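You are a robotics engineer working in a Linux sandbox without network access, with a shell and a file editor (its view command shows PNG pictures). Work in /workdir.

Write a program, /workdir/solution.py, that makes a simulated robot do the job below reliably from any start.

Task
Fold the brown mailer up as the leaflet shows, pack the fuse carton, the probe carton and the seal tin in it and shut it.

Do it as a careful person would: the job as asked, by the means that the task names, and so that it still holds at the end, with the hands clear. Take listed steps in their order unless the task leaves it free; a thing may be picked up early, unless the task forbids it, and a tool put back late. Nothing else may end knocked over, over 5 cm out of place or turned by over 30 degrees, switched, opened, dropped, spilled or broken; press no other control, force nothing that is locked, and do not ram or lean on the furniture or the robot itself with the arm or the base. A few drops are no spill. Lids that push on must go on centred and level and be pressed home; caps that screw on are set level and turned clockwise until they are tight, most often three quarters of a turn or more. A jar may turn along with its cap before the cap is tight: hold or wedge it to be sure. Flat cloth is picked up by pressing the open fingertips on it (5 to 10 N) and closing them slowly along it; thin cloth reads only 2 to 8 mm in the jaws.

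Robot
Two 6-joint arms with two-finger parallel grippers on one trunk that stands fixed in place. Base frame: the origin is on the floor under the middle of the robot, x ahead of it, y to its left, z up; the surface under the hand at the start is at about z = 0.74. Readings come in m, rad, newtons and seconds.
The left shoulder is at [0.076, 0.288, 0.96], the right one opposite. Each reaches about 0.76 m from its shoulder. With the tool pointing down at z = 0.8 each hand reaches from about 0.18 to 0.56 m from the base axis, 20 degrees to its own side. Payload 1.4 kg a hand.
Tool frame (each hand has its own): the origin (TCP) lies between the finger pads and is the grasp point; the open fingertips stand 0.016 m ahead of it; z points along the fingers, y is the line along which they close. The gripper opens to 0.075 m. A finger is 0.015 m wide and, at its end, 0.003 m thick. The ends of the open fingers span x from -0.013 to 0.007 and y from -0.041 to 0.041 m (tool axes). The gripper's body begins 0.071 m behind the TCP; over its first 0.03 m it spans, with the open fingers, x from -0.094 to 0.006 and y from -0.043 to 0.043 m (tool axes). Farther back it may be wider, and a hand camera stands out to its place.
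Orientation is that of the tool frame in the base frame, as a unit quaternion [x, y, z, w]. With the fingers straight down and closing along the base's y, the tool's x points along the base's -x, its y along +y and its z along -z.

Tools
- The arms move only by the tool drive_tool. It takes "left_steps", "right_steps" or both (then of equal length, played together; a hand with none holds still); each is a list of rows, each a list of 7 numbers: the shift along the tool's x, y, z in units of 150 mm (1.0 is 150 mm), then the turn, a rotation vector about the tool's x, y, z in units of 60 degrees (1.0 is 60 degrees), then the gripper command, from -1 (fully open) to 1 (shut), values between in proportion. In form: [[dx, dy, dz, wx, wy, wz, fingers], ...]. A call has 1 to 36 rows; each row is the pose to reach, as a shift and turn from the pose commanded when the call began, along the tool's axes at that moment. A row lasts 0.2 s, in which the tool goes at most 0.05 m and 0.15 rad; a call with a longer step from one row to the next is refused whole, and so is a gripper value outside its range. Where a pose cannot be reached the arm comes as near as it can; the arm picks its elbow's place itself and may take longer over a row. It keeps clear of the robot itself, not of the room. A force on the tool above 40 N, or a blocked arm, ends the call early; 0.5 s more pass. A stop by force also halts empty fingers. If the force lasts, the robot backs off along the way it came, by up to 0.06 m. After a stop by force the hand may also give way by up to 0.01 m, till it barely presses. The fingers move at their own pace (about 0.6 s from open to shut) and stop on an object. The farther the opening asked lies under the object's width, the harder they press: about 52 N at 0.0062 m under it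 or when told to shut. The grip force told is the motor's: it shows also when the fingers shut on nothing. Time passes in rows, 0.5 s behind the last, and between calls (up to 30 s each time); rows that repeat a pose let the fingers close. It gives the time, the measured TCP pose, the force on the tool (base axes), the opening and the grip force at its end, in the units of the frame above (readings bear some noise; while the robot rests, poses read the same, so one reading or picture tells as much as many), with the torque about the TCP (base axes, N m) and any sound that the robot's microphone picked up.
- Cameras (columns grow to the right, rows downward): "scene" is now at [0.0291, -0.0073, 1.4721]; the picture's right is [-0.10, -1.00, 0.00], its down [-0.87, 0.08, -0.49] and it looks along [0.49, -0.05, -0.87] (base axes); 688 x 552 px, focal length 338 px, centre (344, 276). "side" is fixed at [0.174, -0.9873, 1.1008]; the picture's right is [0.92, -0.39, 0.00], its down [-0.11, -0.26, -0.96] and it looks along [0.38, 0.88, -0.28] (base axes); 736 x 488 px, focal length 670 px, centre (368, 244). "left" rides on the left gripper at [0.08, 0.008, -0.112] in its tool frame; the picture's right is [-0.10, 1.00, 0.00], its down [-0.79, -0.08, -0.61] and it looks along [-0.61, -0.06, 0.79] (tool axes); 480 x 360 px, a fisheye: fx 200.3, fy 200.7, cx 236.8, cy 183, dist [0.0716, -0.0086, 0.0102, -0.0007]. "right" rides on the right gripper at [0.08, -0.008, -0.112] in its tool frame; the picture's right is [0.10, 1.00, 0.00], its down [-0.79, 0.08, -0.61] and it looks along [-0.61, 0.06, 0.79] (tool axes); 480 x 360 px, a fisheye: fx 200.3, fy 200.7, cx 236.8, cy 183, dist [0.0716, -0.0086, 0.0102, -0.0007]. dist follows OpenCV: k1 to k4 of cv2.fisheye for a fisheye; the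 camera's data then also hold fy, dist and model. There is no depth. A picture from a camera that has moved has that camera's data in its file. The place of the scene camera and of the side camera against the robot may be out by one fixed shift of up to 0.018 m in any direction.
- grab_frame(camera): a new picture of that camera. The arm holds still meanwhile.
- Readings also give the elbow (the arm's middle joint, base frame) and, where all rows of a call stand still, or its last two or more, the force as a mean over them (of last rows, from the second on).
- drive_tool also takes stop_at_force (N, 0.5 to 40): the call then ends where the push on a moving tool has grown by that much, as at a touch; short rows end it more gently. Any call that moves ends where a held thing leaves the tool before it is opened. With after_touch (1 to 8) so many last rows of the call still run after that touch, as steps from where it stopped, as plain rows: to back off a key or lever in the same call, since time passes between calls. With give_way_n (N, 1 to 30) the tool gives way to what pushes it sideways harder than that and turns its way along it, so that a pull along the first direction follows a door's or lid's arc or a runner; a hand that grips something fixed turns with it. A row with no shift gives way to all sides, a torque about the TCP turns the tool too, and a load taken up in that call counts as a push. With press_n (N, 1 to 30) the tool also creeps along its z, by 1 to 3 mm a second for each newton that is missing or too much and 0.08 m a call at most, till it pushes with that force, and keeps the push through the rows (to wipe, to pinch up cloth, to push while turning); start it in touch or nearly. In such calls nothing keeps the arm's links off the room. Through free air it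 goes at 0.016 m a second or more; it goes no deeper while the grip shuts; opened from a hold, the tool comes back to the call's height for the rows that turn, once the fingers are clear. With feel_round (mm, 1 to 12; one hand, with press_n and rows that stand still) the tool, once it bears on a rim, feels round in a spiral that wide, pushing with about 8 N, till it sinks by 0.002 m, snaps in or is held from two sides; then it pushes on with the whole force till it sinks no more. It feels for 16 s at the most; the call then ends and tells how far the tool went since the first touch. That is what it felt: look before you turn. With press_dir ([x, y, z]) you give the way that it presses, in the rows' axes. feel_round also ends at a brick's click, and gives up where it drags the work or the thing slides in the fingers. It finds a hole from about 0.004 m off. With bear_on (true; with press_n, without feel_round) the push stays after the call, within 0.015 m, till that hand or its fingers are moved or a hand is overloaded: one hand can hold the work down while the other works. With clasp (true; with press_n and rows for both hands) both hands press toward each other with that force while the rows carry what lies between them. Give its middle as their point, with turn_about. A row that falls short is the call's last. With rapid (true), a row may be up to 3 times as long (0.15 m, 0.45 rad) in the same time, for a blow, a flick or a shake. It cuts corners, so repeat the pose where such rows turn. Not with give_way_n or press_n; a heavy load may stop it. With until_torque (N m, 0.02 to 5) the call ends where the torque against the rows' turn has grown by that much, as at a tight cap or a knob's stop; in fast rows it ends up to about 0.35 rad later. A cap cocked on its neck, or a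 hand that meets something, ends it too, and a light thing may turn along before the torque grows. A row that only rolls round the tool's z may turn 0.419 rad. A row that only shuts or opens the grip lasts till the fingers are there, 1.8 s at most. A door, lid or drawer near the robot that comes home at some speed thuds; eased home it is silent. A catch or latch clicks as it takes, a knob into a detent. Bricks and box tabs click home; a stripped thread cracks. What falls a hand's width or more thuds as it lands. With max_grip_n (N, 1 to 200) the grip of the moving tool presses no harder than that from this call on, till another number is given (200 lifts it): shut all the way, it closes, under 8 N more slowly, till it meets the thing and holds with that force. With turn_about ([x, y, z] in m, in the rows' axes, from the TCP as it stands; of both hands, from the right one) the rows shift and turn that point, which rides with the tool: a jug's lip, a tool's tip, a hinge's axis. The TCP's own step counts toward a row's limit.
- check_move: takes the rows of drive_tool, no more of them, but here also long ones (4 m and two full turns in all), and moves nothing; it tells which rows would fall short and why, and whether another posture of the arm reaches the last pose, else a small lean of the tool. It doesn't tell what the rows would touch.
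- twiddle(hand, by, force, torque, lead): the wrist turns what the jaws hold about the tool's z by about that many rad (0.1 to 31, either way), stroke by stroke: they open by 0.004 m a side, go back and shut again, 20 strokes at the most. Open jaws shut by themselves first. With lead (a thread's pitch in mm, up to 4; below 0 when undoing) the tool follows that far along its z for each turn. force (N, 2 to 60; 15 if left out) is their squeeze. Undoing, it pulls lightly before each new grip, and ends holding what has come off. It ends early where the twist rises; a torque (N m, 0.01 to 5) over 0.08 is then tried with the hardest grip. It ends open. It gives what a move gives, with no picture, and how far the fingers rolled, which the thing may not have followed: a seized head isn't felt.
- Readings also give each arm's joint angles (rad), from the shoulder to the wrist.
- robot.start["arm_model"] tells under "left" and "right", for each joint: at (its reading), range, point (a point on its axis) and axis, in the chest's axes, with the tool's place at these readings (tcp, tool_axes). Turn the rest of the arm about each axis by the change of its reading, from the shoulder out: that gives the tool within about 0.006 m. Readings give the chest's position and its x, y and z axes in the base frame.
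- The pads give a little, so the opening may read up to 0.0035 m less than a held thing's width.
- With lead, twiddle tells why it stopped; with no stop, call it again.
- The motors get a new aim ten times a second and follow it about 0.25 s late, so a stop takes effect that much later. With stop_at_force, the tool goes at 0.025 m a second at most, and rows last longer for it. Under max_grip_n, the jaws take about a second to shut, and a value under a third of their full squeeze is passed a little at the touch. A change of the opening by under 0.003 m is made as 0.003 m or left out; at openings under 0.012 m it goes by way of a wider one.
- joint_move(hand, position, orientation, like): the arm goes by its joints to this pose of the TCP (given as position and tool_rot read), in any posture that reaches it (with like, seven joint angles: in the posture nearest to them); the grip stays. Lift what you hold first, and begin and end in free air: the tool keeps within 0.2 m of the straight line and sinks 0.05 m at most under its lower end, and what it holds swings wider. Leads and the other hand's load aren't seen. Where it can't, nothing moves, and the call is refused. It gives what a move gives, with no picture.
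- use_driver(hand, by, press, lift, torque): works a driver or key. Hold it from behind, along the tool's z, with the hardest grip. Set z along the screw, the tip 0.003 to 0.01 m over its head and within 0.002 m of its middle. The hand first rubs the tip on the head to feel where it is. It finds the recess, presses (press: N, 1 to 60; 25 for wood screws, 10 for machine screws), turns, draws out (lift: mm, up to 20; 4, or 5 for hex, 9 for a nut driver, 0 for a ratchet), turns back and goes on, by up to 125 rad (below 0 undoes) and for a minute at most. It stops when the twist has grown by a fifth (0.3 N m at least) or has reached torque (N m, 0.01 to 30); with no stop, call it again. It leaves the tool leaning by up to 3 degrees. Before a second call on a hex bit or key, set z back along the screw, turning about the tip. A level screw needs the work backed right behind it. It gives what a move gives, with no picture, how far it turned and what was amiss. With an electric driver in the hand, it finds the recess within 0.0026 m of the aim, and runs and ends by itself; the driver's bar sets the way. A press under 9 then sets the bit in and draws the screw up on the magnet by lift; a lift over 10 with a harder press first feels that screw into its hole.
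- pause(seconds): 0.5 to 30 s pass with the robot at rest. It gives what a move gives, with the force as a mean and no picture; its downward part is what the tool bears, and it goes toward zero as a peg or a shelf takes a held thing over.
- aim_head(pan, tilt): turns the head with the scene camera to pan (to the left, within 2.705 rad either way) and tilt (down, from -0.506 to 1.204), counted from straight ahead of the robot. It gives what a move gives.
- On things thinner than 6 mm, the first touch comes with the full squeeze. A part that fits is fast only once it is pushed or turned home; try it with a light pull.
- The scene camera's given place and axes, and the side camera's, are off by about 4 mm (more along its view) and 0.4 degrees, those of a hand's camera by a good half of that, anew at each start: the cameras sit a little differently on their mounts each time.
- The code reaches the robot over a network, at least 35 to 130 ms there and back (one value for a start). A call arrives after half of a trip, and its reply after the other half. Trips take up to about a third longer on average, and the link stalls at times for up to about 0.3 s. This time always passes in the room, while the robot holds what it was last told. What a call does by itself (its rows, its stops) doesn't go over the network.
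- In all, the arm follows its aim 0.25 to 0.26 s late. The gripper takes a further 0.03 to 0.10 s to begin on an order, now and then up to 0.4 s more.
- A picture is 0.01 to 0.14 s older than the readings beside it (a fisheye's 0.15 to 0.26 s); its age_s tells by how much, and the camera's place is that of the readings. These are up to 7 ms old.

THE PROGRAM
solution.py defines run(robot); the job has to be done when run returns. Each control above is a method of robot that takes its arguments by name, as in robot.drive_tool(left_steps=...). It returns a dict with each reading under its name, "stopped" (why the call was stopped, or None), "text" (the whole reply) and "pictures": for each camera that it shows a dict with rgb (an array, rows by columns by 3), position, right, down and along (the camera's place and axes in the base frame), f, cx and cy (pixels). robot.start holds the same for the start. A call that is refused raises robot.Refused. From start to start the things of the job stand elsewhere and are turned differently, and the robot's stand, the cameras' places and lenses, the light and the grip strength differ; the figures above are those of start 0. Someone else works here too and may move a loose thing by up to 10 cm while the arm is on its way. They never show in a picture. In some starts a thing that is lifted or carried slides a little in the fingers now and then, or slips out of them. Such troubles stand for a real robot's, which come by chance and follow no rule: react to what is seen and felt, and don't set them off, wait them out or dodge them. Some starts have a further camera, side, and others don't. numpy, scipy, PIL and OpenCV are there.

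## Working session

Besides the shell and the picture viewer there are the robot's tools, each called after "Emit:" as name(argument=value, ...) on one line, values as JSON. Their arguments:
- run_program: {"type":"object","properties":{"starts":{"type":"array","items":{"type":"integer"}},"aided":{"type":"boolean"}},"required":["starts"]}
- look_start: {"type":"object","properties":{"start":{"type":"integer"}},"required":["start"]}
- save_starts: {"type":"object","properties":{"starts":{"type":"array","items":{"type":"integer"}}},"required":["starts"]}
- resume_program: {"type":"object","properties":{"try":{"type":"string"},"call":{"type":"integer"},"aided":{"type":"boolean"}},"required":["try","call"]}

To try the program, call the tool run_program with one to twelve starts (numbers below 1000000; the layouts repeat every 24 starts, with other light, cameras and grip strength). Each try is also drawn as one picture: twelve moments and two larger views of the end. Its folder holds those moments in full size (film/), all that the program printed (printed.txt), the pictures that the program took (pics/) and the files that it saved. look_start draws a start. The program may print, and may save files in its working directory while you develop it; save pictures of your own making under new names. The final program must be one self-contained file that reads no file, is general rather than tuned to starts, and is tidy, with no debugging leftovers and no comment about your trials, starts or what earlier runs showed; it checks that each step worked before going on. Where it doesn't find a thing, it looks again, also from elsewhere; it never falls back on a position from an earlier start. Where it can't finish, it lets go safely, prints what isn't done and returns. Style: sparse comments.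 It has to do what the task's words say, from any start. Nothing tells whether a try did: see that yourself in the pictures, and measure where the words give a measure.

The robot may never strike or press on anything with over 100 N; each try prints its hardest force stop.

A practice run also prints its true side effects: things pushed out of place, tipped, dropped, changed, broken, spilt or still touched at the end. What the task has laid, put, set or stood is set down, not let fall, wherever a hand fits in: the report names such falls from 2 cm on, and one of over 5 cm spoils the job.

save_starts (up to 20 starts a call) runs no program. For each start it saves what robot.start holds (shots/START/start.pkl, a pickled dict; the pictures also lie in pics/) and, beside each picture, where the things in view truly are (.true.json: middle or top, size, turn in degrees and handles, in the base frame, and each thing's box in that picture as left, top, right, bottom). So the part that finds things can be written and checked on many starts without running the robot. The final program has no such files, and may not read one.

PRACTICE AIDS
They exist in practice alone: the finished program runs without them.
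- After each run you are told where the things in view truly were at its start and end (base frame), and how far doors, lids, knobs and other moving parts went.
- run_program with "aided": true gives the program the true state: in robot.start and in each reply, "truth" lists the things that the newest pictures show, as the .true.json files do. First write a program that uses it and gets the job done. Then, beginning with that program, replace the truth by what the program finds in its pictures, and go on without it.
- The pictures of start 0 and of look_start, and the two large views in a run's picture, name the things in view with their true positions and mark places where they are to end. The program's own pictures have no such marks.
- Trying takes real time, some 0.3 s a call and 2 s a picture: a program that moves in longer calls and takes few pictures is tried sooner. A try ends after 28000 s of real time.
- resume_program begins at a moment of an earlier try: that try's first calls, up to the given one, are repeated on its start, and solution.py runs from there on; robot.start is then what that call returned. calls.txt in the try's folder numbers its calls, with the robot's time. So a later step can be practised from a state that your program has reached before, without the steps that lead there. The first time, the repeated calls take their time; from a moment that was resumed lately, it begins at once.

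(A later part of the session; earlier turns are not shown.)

```bash
cd /workdir; cat runs/022_start23/out.txt | cut -c1-260; cat dev/src/g_bench.py dev/src/h_fold.py
```

```text
[44] slid r at [  0.5 -47.8   5.1] off [1.  5.3 2.1] push [-0.6 -2.5 -4.3] felt [-0.4 -2.4 -4.5] w 0.0
[44]     l at [-123.7  432.2  246.4] off [-0.1  0.5  2.6] push [ 0.1  0.2 -1.4] felt [-0.8 -0.3  1.1] w 75.0
[45] slid box [388, -20, 741] 0.0 0 
[46] slid on r at [ -0.2 -52.4   5. ] off [1.3 6.1 1.9] push [-0.2 -2.4 -4.3] felt [-1.3 -1.5 -4.7] w 0.0
[46]     l at [-123.7  432.3  246.4] off [-0.1  0.6  2.5] push [ 0.1  0.2 -1.4] felt [0.1 0.3 0.1] w 75.0
[47] slid on box [388, -23, 741] 1.0 0 
[50] fit  m=1.00 n=170 [384.7 -21.8 740. ] 1.7 | true [388, -23, 741] 1.0 
[57] pry in r at [  23.  -127.1    0.8] off [-2.  -1.8  0.3] push [ 0.4  4.8 -3.8] felt [ 1.1  5.4 -3.2] w 29.4
[57]     l at [ 25.6 -17.9   4.8] off [ 0.6 -2.9  1.8] push [ -0.2  -1.8 -17.3] felt [  0.2  -4.2 -17.1] w 0.0
[58] pry in box [388, -23, 741] 1.0 0 
[59] pry up r at [  23.1 -110.2   46.6] off [  0.1 -10.2  -9.5] push [-0.8  9.8 -3.8] felt [ 1.3 11.  -3.5] w 30.0
[59]     l at [ 26.2 -18.    5. ] off [ 1.2 -3.   2. ] push [ -0.2  -3.7 -17.4] felt [ -0.2  -5.3 -17.5] w 0.0
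[60] pry up box [388, -23, 741] 1.0 0 front=42
[66] fit  m=0.99 n=235 [385.  -21.8 740. ] 1.8 | true [388, -23, 741] 1.0 front=9~3(16)


def pointing(heading, tilt, camera):
    """Tool axes: fingers leaning from straight down toward heading by tilt, camera toward the given side."""
    return axes(unit(heading) * sind(tilt) - EZ * cosd(tilt), camera)


def fingertip(place, R, toward, width=0.0, force=(0, 0, 0)):
    """The aim that touches a place with the corner of the fingertips that leads toward a direction."""
    local = R.T @ toward
    point = vec(-2.5 + 8.5 * np.tanh(6 * local[0]), (width / 2 + 3) * np.tanh(6 * local[1]), 16)
    return aim_at(place, R, width, point, force)


def between(keys, count):
    spots = np.linspace(0, len(keys) - 1, count)
    legs = np.minimum(spots.astype(int), max(len(keys) - 2, 0))
    keys = [pose(R=R) for R in list(keys) + [keys[-1]]]
    return [blend(keys[i], keys[i + 1], t - i)[:3, :3] for i, t in zip(legs, spots)]


def swing(start, goal, pivot=(0, 0, 0), turn=None):
    """Poses on the bench from start to goal along which the pivot goes straight."""
    turn = wrap(yaw_of(goal) - yaw_of(start)) if turn is None else turn
    a, b = apply(start, pivot), apply(goal, pivot)
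    turns = [rot(EZ, yaw_of(start) + t * turn) for t in np.linspace(0, 1, 13)]
    return [pose(place - R @ vec(*pivot), R) for place, R in zip(np.linspace(a, b, 13), turns)]


class Bench:
    """The robot at its bench, with what it knows of the things there."""

    def __init__(self, robot):
        self.robot = robot
        self.rig = Rig(robot)
        self.eyes = Eyes(self.rig)
        self.box, self.near_edge = None, 0.0
        self.fixtures = np.zeros((0, 4))
        self.rng = np.random.default_rng(0)

    def obstacles(self):
        return np.vstack([self.fixtures, card_balls(self.box)])

    def around(self, arm, *boxes, touched=()):
        """All that stands up from the bench and is in an arm's way."""
        partner = self.rig.other(arm).shape().balls() + (0, 0, 0, 8)
        return np.vstack([self.fixtures, partner] + [card_balls(box, touched, False) for box in boxes or [self.box]])

    def move(self, arm, *way, speed=60.0, **options):
        return self.rig.move({arm: way}, speed, **options)

    def travel(self, arm, goal, margin=15.0):
        self.rig.travel(arm, goal, self.obstacles(), margin)

    def approach(self, arm, aim, back):
        self.travel(arm, aim.but(force=(0, 0, 0)).shifted(back))
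        self.move(arm, aim.but(force=(0, 0, 0)).shifted(3 * unit(back)), speed=50)

    def withdraw(self, arm, by=None):
        aim = arm.aim.but(force=(0, 0, 0))
        self.move(arm, aim, aim.shifted(-35 * aim.T[:3, 2] if by is None else by), speed=80)

    def park(self, arm):
        self.travel(arm, Aim(pose((260, arm.side * 440, 1000), axes(-EZ, -EX)), arm.aim.width))

    def room(self, arm, aim, things):
        """How far an aim keeps from joint limits (a degree counts as 3 mm), furniture and things."""
        q = arm.chain.ik(aim.T)
        if q is None or arm.chain.slack(q) < 0 or apply(aim.T, TIP)[2] < BENCH - 2:
            return -100.0
        shape = Shape(arm.chain, q, aim.width)
        return min(3 * arm.chain.slack(q), shape.from_furniture(tips=False), shape.from_balls(things))

    def stroke(self, arm, stations, keys, want=13.0, freedom=(1, 1, 1)):
        """Aims through the stations, each a way to place the hand and the things around it then.

        The hand turns through the key axes, which are bent as far as it takes to get room."""
        def aims(bends):
            turned = [R @ expm(np.radians(b)) for R, b in zip(keys, bends)]
            return [place(R) for (place, _), R in zip(stations, between(turned, len(stations)))]

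        def score(bends, bar):
            cost, least = 0.04 * np.linalg.norm(bends), want
            for aim, (_, things) in zip(aims(bends), stations):
                least = min(least, self.room(arm, aim, things))
                if least - cost <= bar:
                    break
            return least - cost, least

        rng, bends = np.random.default_rng(1), np.zeros((len(keys), 3))
        best, least = score(bends, -np.inf)
        for size in np.geomspace(20, 3, 200):
            if least >= want:
                break
            trial = bends + size * vec(*freedom) * rng.standard_normal(bends.shape) * (rng.random((len(keys), 1)) < 0.7)
            result = score(trial, best)
            if result[0] > best:
                (best, least), bends = result, trial
        self.last_room = least, np.linalg.norm(bends)
        if least < 0:
            raise Failed(f"the {arm.name} hand has no room")
        return aims(bends)

    def teaching_view(self, arm):
        """The hand's pose above the blank whose picture tells most about the arm."""
        k = 12 * HANDS.index(arm.name)
        cov = self.eyes.cov[k:k + 12, k:k + 12]
        things = np.vstack([self.obstacles(), self.rig.other(arm).shape().balls() + (0, 0, 0, 30)])
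        rim = np.vstack([apply(F, RIMS[name][1]) for name, F in self.box.frames().items()])
        best = (0, None)
        for _ in range(400):
            place = self.box.at(0, 50, 0) + self.rng.uniform((-150, -200, 70), (120, 200, 170))
            R = pointing(rot(EZ, self.rng.uniform(0, 360)) @ EX, self.rng.uniform(0, 60), self.rng.standard_normal(3))
            aim = Aim(pose(place, R), OPEN)
            sight = apply(inv(aim.T @ arm.mount), rim)
            shown = np.mean((np.abs(sight[:, 0]) < 1.4 * sight[:, 2]) & (np.abs(sight[:, 1] + 0.3 * sight[:, 2]) < 0.8 * sight[:, 2]))
            if shown < 0.55 or arm.side * place[1] < -60 or self.room(arm, aim, things) < 40:
                continue
            q = arm.chain.ik(aim.T)
            camera = aim.T[:3, :3] @ arm.mount[:3, :3]
            A = np.hstack([arm.chain.jacobian(q, arm.mount[:3, 3])[1], block_diag(camera, camera)])
            A /= vec(1.5, 1.5, 1.5, 0.005, 0.005, 0.005)[:, None]
            gain = np.linalg.slogdet(np.eye(6) + A @ cov @ A.T)[1] * (0.5 + shown)
            best = max(best, (gain, aim), key=lambda pair: pair[0])
        return best[1]

    def calibrate(self, rounds=6):
        for _ in range(rounds):
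            names = ["scene"]
            for arm in self.rig.arms.values():
                view = self.teaching_view(arm)
                if view is not None:
                    self.travel(arm, view, 30)
                    names.append(arm.name)
            self.box = self.eyes.learn([self.eyes.picture(name) for name in names], self.box) or self.box

    def look(self, *names, shift=8.0, loose=None, lift=0.05, scan=None):
        """Updates the mailer from new pictures; scan gives creases that may be anywhere in a range."""
        self.pics = pics = [self.eyes.picture(name) for name in names or ["scene"]]
        scan = scan or {}
        loose = dict.fromkeys(scan, 4) | (loose or {})

        def fitted(box, slid, reach):
            for pic in pics:
                self.eyes.place(pic)
            return fit_mailer(pics, box, slid, loose, lift, reach)

        def scanned(box):
            for crease, (low, high) in scan.items():
                options = sorted(np.arange(low, high + 1, 3.0), key=lambda a: abs(a - box.angles[crease]))
                box = min((box.but({crease: a}) for a in options), key=partial(mismatch, pics))
            return box

        def tried(box, slid, reach):
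            box = fitted(scanned(fitted(box, slid, reach)), shift, (7, 5, 3, 3, 2))
            box.mismatch = mismatch(pics, box)
            return box

        found = [tried(scanned(self.box), shift, (10, 7, 5))]
        if found[0].match < 0.9:
            found += [tried(box, 25, (28, 20, 14, 10, 7, 5)) for box in (self.box, found[0])]
        self.box = min(found, key=lambda box: box.mismatch)
        return self.box

    def dragging(self, arm, places, lean, camera):
        """Aims for a fingertip that goes through places, pointing away from its arm's foot."""
        outward = [unit((place - arm.chain.points[0]) * (1, 1, 0)) for place in places]
        return [fingertip(place, pointing(out, lean, rot(EZ, camera) @ -out), -EZ) for place, out in zip(places, outward)]

    def slide(self, poses, arms):
        """Takes the mailer through poses under pressed fingertips: one can shift it, two can also turn it."""
        boxes = [self.box.but(T=T) for T in poses]
        samples = [boxes[i] for i in np.linspace(0, len(boxes) - 1, 4).round().astype(int)]
        standing = [np.vstack([self.fixtures, card_balls(box, lying=False)]) for box in samples]
        spots = [p for name, p in PRESS_SPOTS if all(abs(self.box.angles[k]) < 3 for k in lineage(name))
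                 and min(box.at(*p)[0] for box in samples) > self.near_edge + 25]

        def grips(arm):
            found = []
            for i in self.rng.permutation(len(spots))[:60]:
                for lean, camera in self.rng.permutation([(a, b) for a in (20, 35, 50) for b in (-80, 0, 80)]):
                    aims = self.dragging(arm, [box.at(*spots[i]) for box in samples], lean, camera)
                    if all(self.room(arm, aim, things) > 20 for aim, things in zip(aims, standing)):
                        found.append((spots[i], lean, camera, aims))
                        break
            return found

        def merit(choice):
            spread = np.linalg.norm(choice[0][0] - choice[-1][0])
            return min(spread, 220) - 0.4 * sum(np.linalg.norm(grip[0]) for grip in choice)

        def apart(choice):
            shapes = [[Shape(arm.chain, arm.chain.ik(aim.T), 0) for aim in grip[3]] for arm, grip in zip(arms, choice)]
            return all(a.from_balls(b.balls(1)) > 35 for a, b in zip(*shapes))

        choices = sorted(product(*map(grips, arms)), key=merit, reverse=True)
        choice = next((c for c in choices[:400] if len(c) == 1 or apart(c)), None)
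        if choice is None:
            raise Failed("no place on the blank suits the fingers")
        ways = {}
        for arm, (spot, lean, camera, _) in zip(arms, choice):
            places = np.array([box.at(*spot) for box in boxes])
            aims = self.dragging(arm, places, lean, camera)
            pull = np.gradient(places, axis=0)
            pull /= np.linalg.norm(pull, axis=1, keepdims=True) + 1
            ways[arm] = [aim.but(force=5 * (0.35 * way - EZ)) for aim, way in zip(aims, pull)]
            self.approach(arm, aims[0], 30 * EZ)
        self.rig.move({arm: [way[0].but(force=-5 * EZ)] for arm, way in ways.items()}, speed=30)
        self.rig.move(ways, speed=70)
        for arm in arms:
            self.note("slid", arm)
        self.rig.move({arm: [arm.aim.shifted((arm.aim.spot() - arm.spot()) * (1, 1, 0))] for arm in arms}, speed=40)
        for arm in arms:
            self.note("slid on", arm)
        self.box = boxes[-1]
        ends = {arm: arm.aim.shifted((arm.spot() - arm.aim.spot()) * (1, 1, 0)).but(force=(0, 0, 0)) for arm in arms}
        self.rig.move({arm: [end, end.shifted(40 * EZ)] for arm, end in ends.items()}, speed=80)


LIMIT = 140.0


def finger(place, R, inward, width, toward, force=(0, 0, 0)):
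    """The aim that puts the inner edge of the open gripper's outer fingertip at a place."""
    corner = -2.5 + 8.5 * np.tanh(6 * R[:, 0] @ toward)
    return aim_at(place, R, width, (corner, -np.sign(R[:, 1] @ inward) * width / 2, 16), force)


class Folder(Bench):
    """The ways of holding, lifting and folding the card.

    A stance gives the hand's heading, its lean from the vertical and the side of its camera, in the mailer's
    frame; mirror is -1 where the mailer's left and right are to be swapped."""

    def axes(self, mirror, *stances):
        def way(angle):
            return self.box.dir(mirror * cosd(angle), sind(angle))

        return [pointing(way(heading), lean, way(camera)) for heading, lean, camera in stances]

    def hold(self, arm, x, y, keys, force, *shapes):
        """Presses the card onto the bench at a place, clear of the shapes that the mailer is to take."""
        place = self.box.at(x, y, 2 * HALF)
        aim, = self.stroke(arm, [(lambda R: fingertip(place, R, -EZ), self.around(arm, *shapes))], keys)
        self.approach(arm, aim, 30 * unit(EZ - aim.T[:3, 2]))
        self.move(arm, aim, aim.but(force=-force * EZ), speed=40)

    def pry(self, arm, panel, edge, angles, push, keys):
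        """Lifts a lying panel by friction: a fingertip bears on its edge and takes it up until its creases give."""
        holder, flat = self.rig.other(arm), self.box
        inward = -flat.dir(*PANELS[panel][2])
        stations = []
        for t in np.linspace(0, 1, 7) ** 1.3:
            box = flat.but({k: flat.angles[k] + t * (a - flat.angles[k]) for k, a in angles.items()})
            F = box.frames()[panel]
            force = push * (-F[:3, :3] @ vec(*PANELS[panel][2], 0) + 0.25 * min(1, 2.5 * t) * F[:3, 2])
            stations.append((partial(finger, apply(F, (*edge, 0.5)), inward=inward, width=30, toward=-EZ, force=force),
                             self.around(arm, box, touched=list(angles))))
        way = self.stroke(arm, stations, keys, freedom=(0.3, 0.3, 0.3))
        first, held = way[0].but(force=-3 * EZ), holder.aim

        def push_on(aims, speed):
            against = [held.but(force=held.force - 0.5 * aim.force * (1, 1, 0)) for aim in aims]
            self.rig.move({arm: aims, holder: against}, speed)

        self.approach(arm, first.shifted(-7 * inward), 25 * EZ)
        self.move(arm, first.shifted(-7 * inward), speed=20)
        push_on([first.shifted(4 * inward), first.shifted(4 * inward).but(force=4.5 * inward - 3 * EZ)], 20)
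        self.note("pry in", arm)
        miss = arm.spot() - first.spot()
        if miss @ inward < 9:
            way = [aim.shifted(miss) for aim in way]
            push_on([way[0].but(force=way[0].force - 2 * EZ)] + way[1:], 40)
            self.note("pry up", arm)
        off = arm.aim.but(force=(0, 0, 0))
        push_on([off, off.shifted(-12 * unit(arm.aim.force) + 4 * EZ)], 50)
        self.box = flat.but({k: max(flat.angles[k], 0.5 * (a - 18)) for k, a in angles.items()})

    def sweep_way(self, arm, crease, panel, spot, angles, keys, bent=None):
        """Aims for the shut fingertips that push a panel round its crease through the given angles."""
        stations = []
        for a in angles:
            box = self.box.but({crease: a} | (bent or {}))
            F = box.frames()[panel]
            stations.append((partial(fingertip, apply(F, (*spot, 0)), toward=F[:3, 2]),
                             self.around(arm, box, touched=offspring(crease))))
        return self.stroke(arm, stations, keys)

    def crease(self, arm, crease, panel, spot, keys, dwell, end=LIMIT, bent=None, firm=1.5):
        """Folds a panel as far as it goes and keeps it there, so that it springs back to about upright."""
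        angles = np.linspace(self.box.angles[crease] - 6, end, 12)
        way = self.sweep_way(arm, crease, panel, spot, angles, keys, bent)
        out = unit(way[0].spot() - way[1].spot()) - way[0].T[:3, 2]
        self.approach(arm, way[0], 22 * unit(out * (1, 1, 0) + max(out[2], 0) * EZ))
        self.fold_along(arm, way, angles, crease, panel, dwell, firm)

    def fold_along(self, arm, way, angles, crease, panel, dwell, firm):
        normal = self.box.but({crease: angles[-1]}).frames()[panel][:3, 2]
        self.move(arm, *way, way[-1].but(force=firm * normal), speed=70)
        self.note("creased", arm)
        if dwell:
            self.rig.take(self.robot.pause(seconds=float(dwell)))
        rest = 0.6 * angles[-1] - 14 + 1.5 * np.sqrt(dwell)
        self.move(arm, *[aim for aim, a in zip(way, angles) if a > rest - 22][::-1], speed=80)
        self.box = self.box.but({crease: rest})
        self.withdraw(arm)

    def get_under(self, arm, crease, panel, spot, angles, keys, bent=None):
        """Slips the open gripper's outer finger under a raised edge; gives the aims that take it round a crease."""
        inward, stations = -self.box.dir(*PANELS[panel][2]), []
        for a in angles:
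            box = self.box.but({crease: a} | (bent or {}) if stations else {})
            F = box.frames()[panel]
            place = apply(F, (*spot, 0 if stations else -10))
            place[2] = max(place[2], BENCH + 4)
            stations.append((partial(finger, place, inward=inward, width=36, toward=F[:3, 2] - EZ),
                             self.around(arm, box, touched=offspring(crease))))
        way = self.stroke(arm, stations, keys, freedom=(0.5, 0.5, 0.5))
        outside = way[0].shifted(-26 * inward + 2 * EZ)
        self.approach(arm, outside, 25 * EZ - 10 * inward)
        self.move(arm, outside, way[0], speed=30)
        self.note("under", arm)
        return way

    def grip(self, arm, force):
        self.rig.move({arm: [arm.aim.but(width=0.0)]}, speed=50, still=6, max_grip_n=force)

    def let_go(self, arm, width):
        self.rig.move({arm: [arm.aim.but(width=width)]}, speed=50, still=2, max_grip_n=200)

    def lead_by_tuck(self, arm, goal):
        """Takes the upright tuck flap in the jaws and slides the mailer to a pose by it."""
        m = arm.side
        hand = pose((-m * 62, 292, HALF), axes(vec(m * sind(57), -cosd(57), 0), vec(-m * cosd(57), -sind(57), 0)))
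        boxes = [self.box.but(T=T) for T in swing(self.box.T, goal)]
        way = [Aim(box.frames()["tuck"] @ hand, 0.0) for box in boxes]
        self.approach(arm, way[0].but(width=50.0), -55 * way[0].T[:3, 2])
        self.grip(arm, 20)
        self.move(arm, *way[1:], speed=90)
        self.box = boxes[-1]
        self.let_go(arm, 50.0)
        self.withdraw(arm, -55 * arm.aim.T[:3, 2])

    def note(self, *words):
        pass
```

View /workdir/runs/022_start23/film.png

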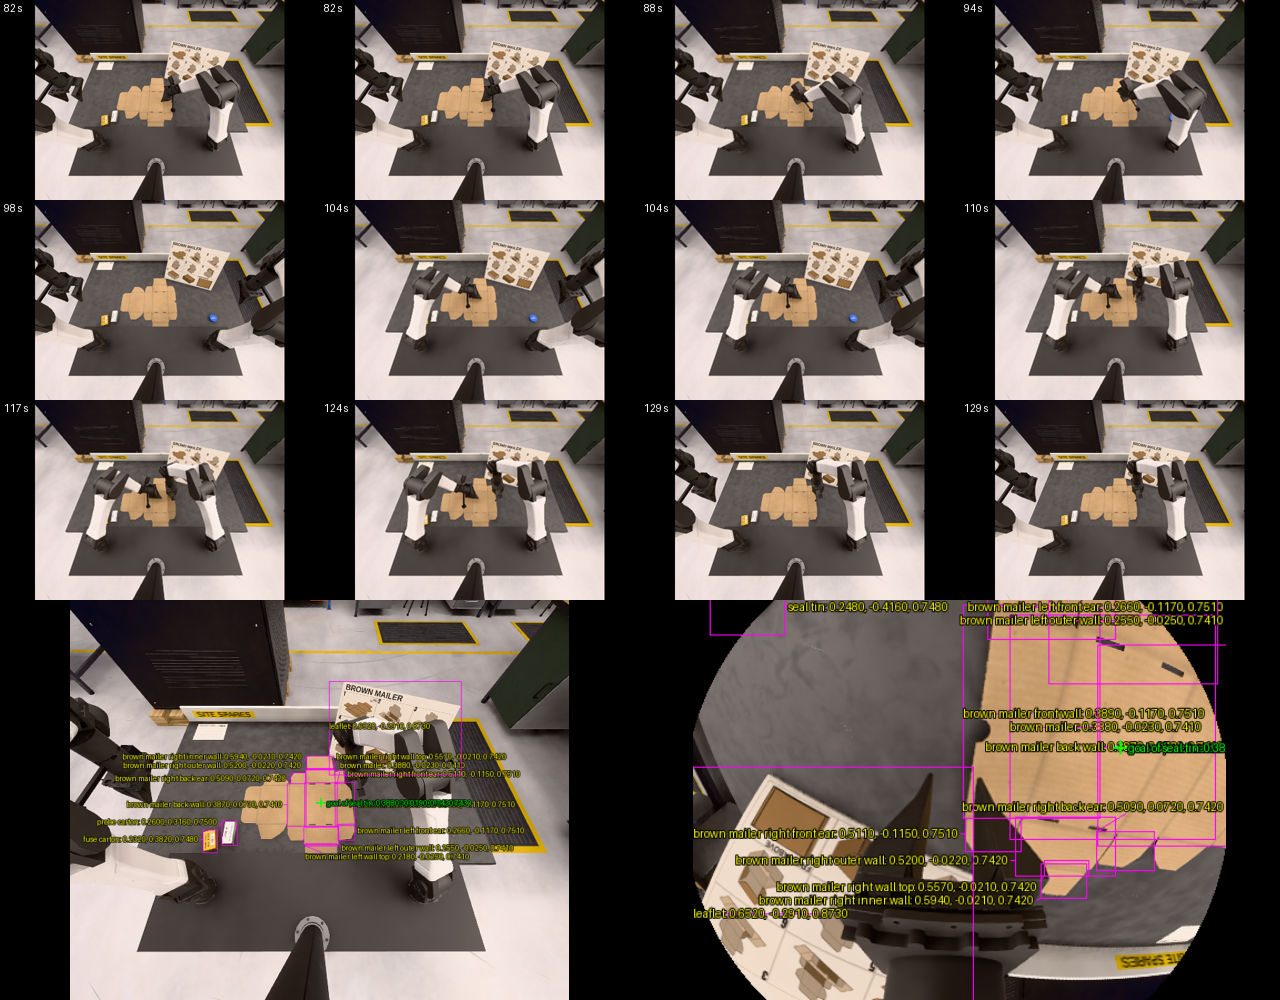

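```bash
cd /workdir; cat dev/src/a_geom.py dev/src/b_card.py dev/src/c_body.py
```

```text
from functools import partial
from itertools import product

import cv2
import numpy as np
from scipy.linalg import block_diag
from scipy.spatial import ConvexHull
from scipy.spatial.transform import Rotation

# Lengths are in mm, angles in degrees (joint angles in rad), forces in N.
BENCH = 740.0
HANDS = ("left", "right")
EX, EY, EZ = np.eye(3)


def sind(a):
    return np.sin(np.radians(a))


def cosd(a):
    return np.cos(np.radians(a))


def wrap(a, period=360.0):
    return (a + period / 2) % period - period / 2


def vec(*v):
    return np.array(v, float)


def unit(v):
    v = np.asarray(v, float)
    return v / np.linalg.norm(v)


def cross(a, b):
    return np.array([a[1] * b[2] - a[2] * b[1], a[2] * b[0] - a[0] * b[2], a[0] * b[1] - a[1] * b[0]])


def expm(v):
    return cv2.Rodrigues(np.asarray(v, float))[0]


def logm(R):
    v = vec(R[2, 1] - R[1, 2], R[0, 2] - R[2, 0], R[1, 0] - R[0, 1]) / 2
    s, c = np.linalg.norm(v), (np.trace(R) - 1) / 2
    if s < 1e-4:
        return v if c > 0 else Rotation.from_matrix(R).as_rotvec()
    return v * np.arctan2(s, c) / s


def rot(axis, angle):
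    return expm(unit(axis) * np.radians(angle))


def pose(p=(0, 0, 0), R=None):
    T = np.eye(4)
    T[:3, 3] = p
    if R is not None:
        T[:3, :3] = R
    return T


def inv(T):
    return pose(-T[:3, :3].T @ T[:3, 3], T[:3, :3].T)


def apply(T, P):
    return np.asarray(P, float) @ T[:3, :3].T + T[:3, 3]


def turn_about(point, axis, angle):
    R = rot(axis, angle)
    return pose(point - R @ point, R)


def flat_pose(x, y, yaw, z=BENCH):
    return pose((x, y, z), rot(EZ, yaw))


def yaw_of(T):
    return np.degrees(np.arctan2(T[1, 0], T[0, 0]))


def axes(z, x):
    """Tool axes with the fingers along z and the camera as near to the x side as can be."""
    z = unit(z)
    x = unit(np.asarray(x, float) - z * (z @ np.asarray(x, float)))
    return np.column_stack([x, cross(z, x), z])


def blend(A, B, t):
    R = A[:3, :3] @ expm(t * logm(A[:3, :3].T @ B[:3, :3]))
    return pose(A[:3, 3] + t * (B[:3, 3] - A[:3, 3]), R)


def gap(A, B):
    return np.linalg.norm(A[:3, 3] - B[:3, 3]), np.degrees(np.linalg.norm(logm(A[:3, :3].T @ B[:3, :3])))


def resample(points, step):
    points = np.asarray(points, float)
    out = []
    for a, b in zip(points, np.roll(points, -1, axis=0)):
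        n = max(1, int(round(np.linalg.norm(b - a) / step)))
        out += [a + (b - a) * i / n for i in range(n)]
    return np.array(out)


class Chain:
    """Kinematics of one arm."""

    USED = [0, 1, 3, 4, 5, 6]
    WRIST = vec(-44, 0, -166)

    def __init__(self, model, chest):
        chest = np.array(chest)
        self.at = np.array(model["at"])[self.USED]
        self.points = (np.array(model["point"])[self.USED] + chest) * 1000
        self.axes = np.array([unit(model["axis"][i]) for i in self.USED])
        self.low, self.high = np.array(model["range"])[self.USED].T
        R = Rotation.from_matrix(np.array(model["tool_axes"]).T).as_matrix()
        self.tool = pose((np.array(model["tcp"]) + chest) * 1000, R)
        self.side = -np.sign(self.axes[0, 2])

    def links(self, q):
        R, t = np.eye(3), np.zeros(3)
        points, dirs = np.empty((6, 3)), np.empty((6, 3))
        for i in range(6):
            a, p = R @ self.axes[i], R @ self.points[i] + t
            points[i], dirs[i] = p, a
            Q = expm(a * (q[i] - self.at[i]))
            R, t = Q @ R, Q @ (t - p) + p
        return pose(t, R) @ self.tool, points, dirs

    def fk(self, q):
        return self.links(q)[0]

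    def jacobian(self, q, point=(0, 0, 0)):
        """The tool's pose and the Jacobian of a point given in the tool's frame."""
        T, points, dirs = self.links(q)
        return T, np.vstack([cross(dirs.T, (apply(T, point) - points).T), dirs.T])

    def rough_ik(self, T):
        """Closed-form joint angles for the nominal arm, or None beyond its reach."""
        wrist = apply(T, self.WRIST) - self.points[0]
        pan = np.arctan2(wrist[1], wrist[0])
        out, normal = vec(np.cos(pan), np.sin(pan), 0), vec(-np.sin(pan), np.cos(pan), 0)
        z = T[:3, 2]
        pitch = np.arctan2(z @ out, z[2]) % (2 * np.pi)
        r = wrist @ out - 20 - 74 * np.sin(pitch)
        h = wrist[2] - 41 - 74 * np.cos(pitch)
        upper, fore = 264.0, 252.2
        c = (r * r + h * h - upper ** 2 - fore ** 2) / (2 * upper * fore)
        if abs(c) > 0.985:
            return None
        bend = np.arccos(c)
        lean = np.arctan2(r, h) - np.arctan2(fore * np.sin(bend), upper + fore * c)
        yaw_axis = out * -np.cos(pitch) + EZ * np.sin(pitch)
        roll = np.arctan2(T[:3, 1] @ yaw_axis, -T[:3, 0] @ yaw_axis)
        return vec(-self.side * pan, lean, bend + 0.2402, pitch - lean - bend - 0.2402,
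                   np.pi / 2 + self.side * np.arcsin(np.clip(z @ normal, -1, 1)), -self.side * roll)

    def slack(self, q):
        return np.degrees(min((q - self.low).min(), (self.high - q).min()))

    def ik(self, T):
        q = self.rough_ik(T)
        if q is None:
            return None
        now, J = self.jacobian(q)
        e = np.r_[T[:3, 3] - now[:3, 3], logm(T[:3, :3] @ now[:3, :3].T)]
        scale = vec(1, 1, 1, 200, 200, 200)
        J = J * scale[:, None]
        return q + J.T @ np.linalg.solve(J @ J.T + 30 * np.eye(6), e * scale)


# The mailer's frame: origin under the middle of its floor, x toward its right wall, y toward its lid.
HALF = 1.5
FLOOR_X, FLOOR_Y, WALL = 98.4, 61.5, 68.0
EAR_X, LID_X, LID_Y, TUCK_Y = 95.0, 87.0, 129.4, 249.1
TOP_X, INNER_X, EDGE_X, TUCK_END = 166.4, 173.2, 240.2, 313.0


def both_sides(half):
    return half + [(-x, y) for x, y in half[::-1]]


def make_panels():
    """name: (parent, point on the crease, outward direction, outline)"""
    notch = [(10, -129.3), (8.7, -124.3), (5, -120.6), (1, -119.4)]
    tuck = [(83, TUCK_Y), (83, 295), (81, 303), (76, 309.5), (67, TUCK_END)]
    panels = {
        "floor": (None, (0, 0), (0, 0), both_sides([(FLOOR_X, -FLOOR_Y), (FLOOR_X, FLOOR_Y)])),
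        "front": ("floor", (0, -FLOOR_Y), (0, -1), both_sides([(EAR_X, -FLOOR_Y), (EAR_X, -129.3)] + notch)),
        "back": ("floor", (0, FLOOR_Y), (0, 1), both_sides([(EAR_X, FLOOR_Y), (EAR_X, LID_Y)])),
        "lid": ("back", (0, LID_Y), (0, 1), both_sides([(LID_X, LID_Y), (LID_X, TUCK_Y)])),
        "tuck": ("lid", (0, TUCK_Y), (0, 1), both_sides(tuck)),
    }
    ear = [(EAR_X, 64.5), (149, 64.5), (153, 68), (153, 113), (131, 125.5), (EAR_X, 128)]
    wing = [(LID_X, 132), (100, 136), (115, 145), (135, 166), (147, 187), (147, 225), (LID_X, 244)]
    outer = [(FLOOR_X, -62.5), (TOP_X, -62.5), (TOP_X, 62.5), (FLOOR_X, 62.5)]
    top = [(TOP_X, -58.5), (INNER_X, -58.5), (INNER_X, 58.5), (TOP_X, 58.5)]
    inner = [(INNER_X, 58.5), (EDGE_X, 56), (EDGE_X, 44), (242.7, 43), (242.7, 21), (EDGE_X, 20)]
    inner = inner + [(x, -y) for x, y in inner[::-1]]
    for s, tag in ((1, "+"), (-1, "-")):
        for name, parent, x, outline in (
            ("front_ear", "front", EAR_X, [(x, -y) for x, y in ear]),
            ("back_ear", "back", EAR_X, ear),
            ("wing", "lid", LID_X, wing),
            ("outer", "floor", FLOOR_X, outer),
            ("top", "outer" + tag, TOP_X, top),
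            ("inner", "top" + tag, INNER_X, inner),
        ):
            panels[name + tag] = (parent, (s * x, 0), (s, 0), [(s * u, v) for u, v in outline])
    return panels


PANELS = make_panels()
CREASES = [name for name in PANELS if name != "floor"]


def crease_line(name):
    _, point, out, _ = PANELS[name]
    return vec(*point, HALF), cross(vec(*out, 0), EZ)


def lineage(name):
    return [] if name == "floor" else lineage(PANELS[name][0]) + [name]


def offspring(name):
    return [other for other in CREASES if name in lineage(other)]


class Mailer:
    """Where the mailer is and how far each crease is folded."""

    def __init__(self, T, angles=None):
        self.T = T.copy()
        self.angles = dict.fromkeys(CREASES, 0.0) | (angles or {})

    def but(self, angles=None, T=None):
        return Mailer(self.T if T is None else T, self.angles | (angles or {}))

    def frames(self):
        frames = {"floor": self.T}
        for name in CREASES:
            frames[name] = frames[PANELS[name][0]] @ turn_about(*crease_line(name), self.angles[name])
        return frames

    def at(self, x, y, z=0.0):
        return apply(self.T, (x, y, z))

    def on(self, panel, x, y, z=0.0):
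        """Where a point of the flat blank is now."""
        return apply(self.frames()[panel], (x, y, z))

    def dir(self, x, y, z=0.0):
        return self.T[:3, :3] @ vec(x, y, z)


def make_rims(step):
    """Points along each panel's rim with their tangents and outward normals, in the flat blank."""
    rims = {}
    for name, (_, _, _, outline) in PANELS.items():
        outline = np.array(outline, float)
        if cv2.contourArea(outline.astype(np.float32), True) < 0:
            outline = outline[::-1]
        rows = []
        for a, b in zip(outline, np.roll(outline, -1, axis=0)):
            length = np.linalg.norm(b - a)
            n, t = int(round(length / step)), (b - a) / length
            rows += [[*(a + (b - a) * (i + 0.5) / n), HALF, *t, 0, t[1], -t[0], 0] for i in range(n)]
        ring = resample(outline, 12)
        rims[name] = (np.array(rows), np.column_stack([ring, np.full(len(ring), HALF)]))
    return rims


RIMS = make_rims(5.0)


def block(xs, ys, zs):
    return np.array([(x, y, z) for x in xs for y in ys for z in zs], float)


def rod(a, b, radius):
    along = unit(b - a)
    u = unit(cross(along, EX if abs(along[0]) < 0.8 else EY))
    ring = [radius * (cosd(t) * u + sind(t) * cross(along, u)) for t in range(0, 360, 45)]
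    return np.array([end + r for end in (a, b) for r in ring])


def faces(piece):
    return np.unique(np.round(ConvexHull(piece).equations, 4), axis=0)


def edge_points(piece, count):
    i, j = np.triu_indices(len(piece), 1)
    return np.vstack([piece] + [piece[i] + t * (piece[j] - piece[i]) for t in np.linspace(0, 1, count + 2)[1:-1]])


# Convex pieces of a gripper in its tool frame; the finger is the +y one, shut.
FINGER = np.vstack([block((-11, 6), (0, 3), [16]), block((-94, 6), (2, 23), [-58]), block((-94, 6), (2, 23), [-72])])
PALM = [block((-94, 6), (-43, 43), (-72, -100)), block((66, 105), (-22, 22), (-105, -142))]
FINGER_FACES, PALM_FACES = faces(FINGER), [faces(piece) for piece in PALM]
PLATE = block((-300, 140), (-420, 420), (800, 890))


def hand_pieces(width):
    finger = FINGER + (0, width / 2, 0)
    return [finger, finger * (1, -1, 1)] + PALM


def limbs(T, points, dirs):
    """The rest of an arm as capsules: two ends and a radius each."""
    _, shoulder, elbow, wrist, side_motor, roll = points
    up = cross(dirs[2], unit(wrist - elbow))
    up *= np.sign(up @ (elbow - shoulder))
    inward = dirs[4] * np.sign(dirs[4] @ (roll - side_motor))
    return [
        (*apply(T, [(-15, 0, -140), (80, 0, -125)]), 11),
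        (*apply(T, [(-44, 0, -115), (-44, 0, -175)]), 36),
        (side_motor + 25 * inward, side_motor - 25 * inward, 40),
        (wrist - 20 * dirs[3], wrist + 20 * dirs[3], 42),
        (wrist, side_motor, 36),
        (elbow + 55 * up, wrist, 38),
        (elbow + 55 * up, elbow, 54),
        (shoulder, elbow, 42),
    ]


def from_segment(P, a, b):
    t = np.clip((P - a) @ (b - a) / ((b - a) @ (b - a)), 0, 1)
    return np.sqrt(np.sum((P - a - t[:, None] * (b - a)) ** 2, axis=1))


def balls(points, radius):
    return np.column_stack([points, np.full(len(points), radius)])


class Shape:
    """The room that an arm takes up in one posture."""

    def __init__(self, chain, q, width):
        self.T, points, dirs = chain.links(q)
        self.width, self.limbs = width, limbs(self.T, points, dirs)

    def pieces(self):
        hand = [apply(self.T, piece) for piece in hand_pieces(self.width)]
        return hand + [rod(a - 0.6 * r * unit(b - a), b + 0.6 * r * unit(b - a), r) for a, b, r in self.limbs]

    def balls(self, hand_count=3):
        hand = np.vstack([edge_points(piece, hand_count) for piece in hand_pieces(self.width)])
        hand = hand[np.unique(np.round(hand / 10), axis=0, return_index=True)[1]]
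        rest = [balls(np.linspace(a, b, 2 + int(np.linalg.norm(b - a) / 20)), r) for a, b, r in self.limbs]
        return np.vstack([balls(apply(self.T, hand), 0)] + rest)

    def from_balls(self, things):
        if not len(things):
            return np.inf
        P, radius = things[:, :3], things[:, 3]
        least = min((from_segment(P, a, b) - radius).min() - r for a, b, r in self.limbs)
        local = (P - self.T[:3, 3]) @ self.T[:3, :3]
        near = np.sum((local - (0, 0, -65)) ** 2, axis=1) < (190 + radius) ** 2
        if near.any():
            local, radius = local[near], radius[near]
            tests = [(local, planes) for planes in PALM_FACES]
            tests += [(local * (1, s, 1) - (0, self.width / 2, 0), FINGER_FACES) for s in (1, -1)]
            least = min([least] + [((Q @ planes[:, :3].T + planes[:, 3]).max(1) - radius).min() for Q, planes in tests])
        return least

    def from_furniture(self, tips=True):
        """Distance from the bench top and from the plate that the arms stand on."""
        hand = np.vstack(hand_pieces(self.width))
        hand = apply(self.T, hand if tips else hand[hand[:, 2] < 0])
        ends = np.array([(*p, r) for a, b, r in self.limbs[:-2] for p in (a, b)])
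        things = np.vstack([balls(hand, 0), ends])
        outside = np.maximum(things[:, :3] - PLATE.max(0), PLATE.min(0) - things[:, :3])
        plate = np.linalg.norm(np.maximum(outside, 0), axis=1) - 15
        return (np.minimum(plate, things[:, 2] - BENCH) - things[:, 3]).min()


def make_skins(step):
    skins = {}
    for name, (_, _, _, outline) in PANELS.items():
        outline = np.array(outline, np.float32)
        (x0, y0), (x1, y1) = outline.min(0), outline.max(0)
        grid = [(x, y) for x in np.arange(x0, x1, step) for y in np.arange(y0, y1, step)]
        inside = [p for p in grid if cv2.pointPolygonTest(outline, tuple(map(float, p)), True) > step / 2]
        flat = np.vstack([resample(outline, step / 2)] + inside)
        skins[name] = np.column_stack([flat, np.full(len(flat), HALF)])
    return skins


SKINS = make_skins(12.0)
PRESS_SPOTS = [(name, vec(x, y, 2 * HALF)) for name, (_, _, _, outline) in PANELS.items()
               for x in range(-210, 211, 35) for y in range(-105, 300, 35)
               if cv2.pointPolygonTest(np.array(outline, np.float32), (x, y), True) > 18]


def card_balls(box, touched=(), lying=True):
    """The mailer as balls; panels that the hand may touch count as farther off than they are."""
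    parts = [balls(apply(F, SKINS[name]), -14.0 if name in touched else HALF) for name, F in box.frames().items()]
    things = np.vstack(parts)
    return things if lying else things[things[:, 2] > BENCH + 6]
```

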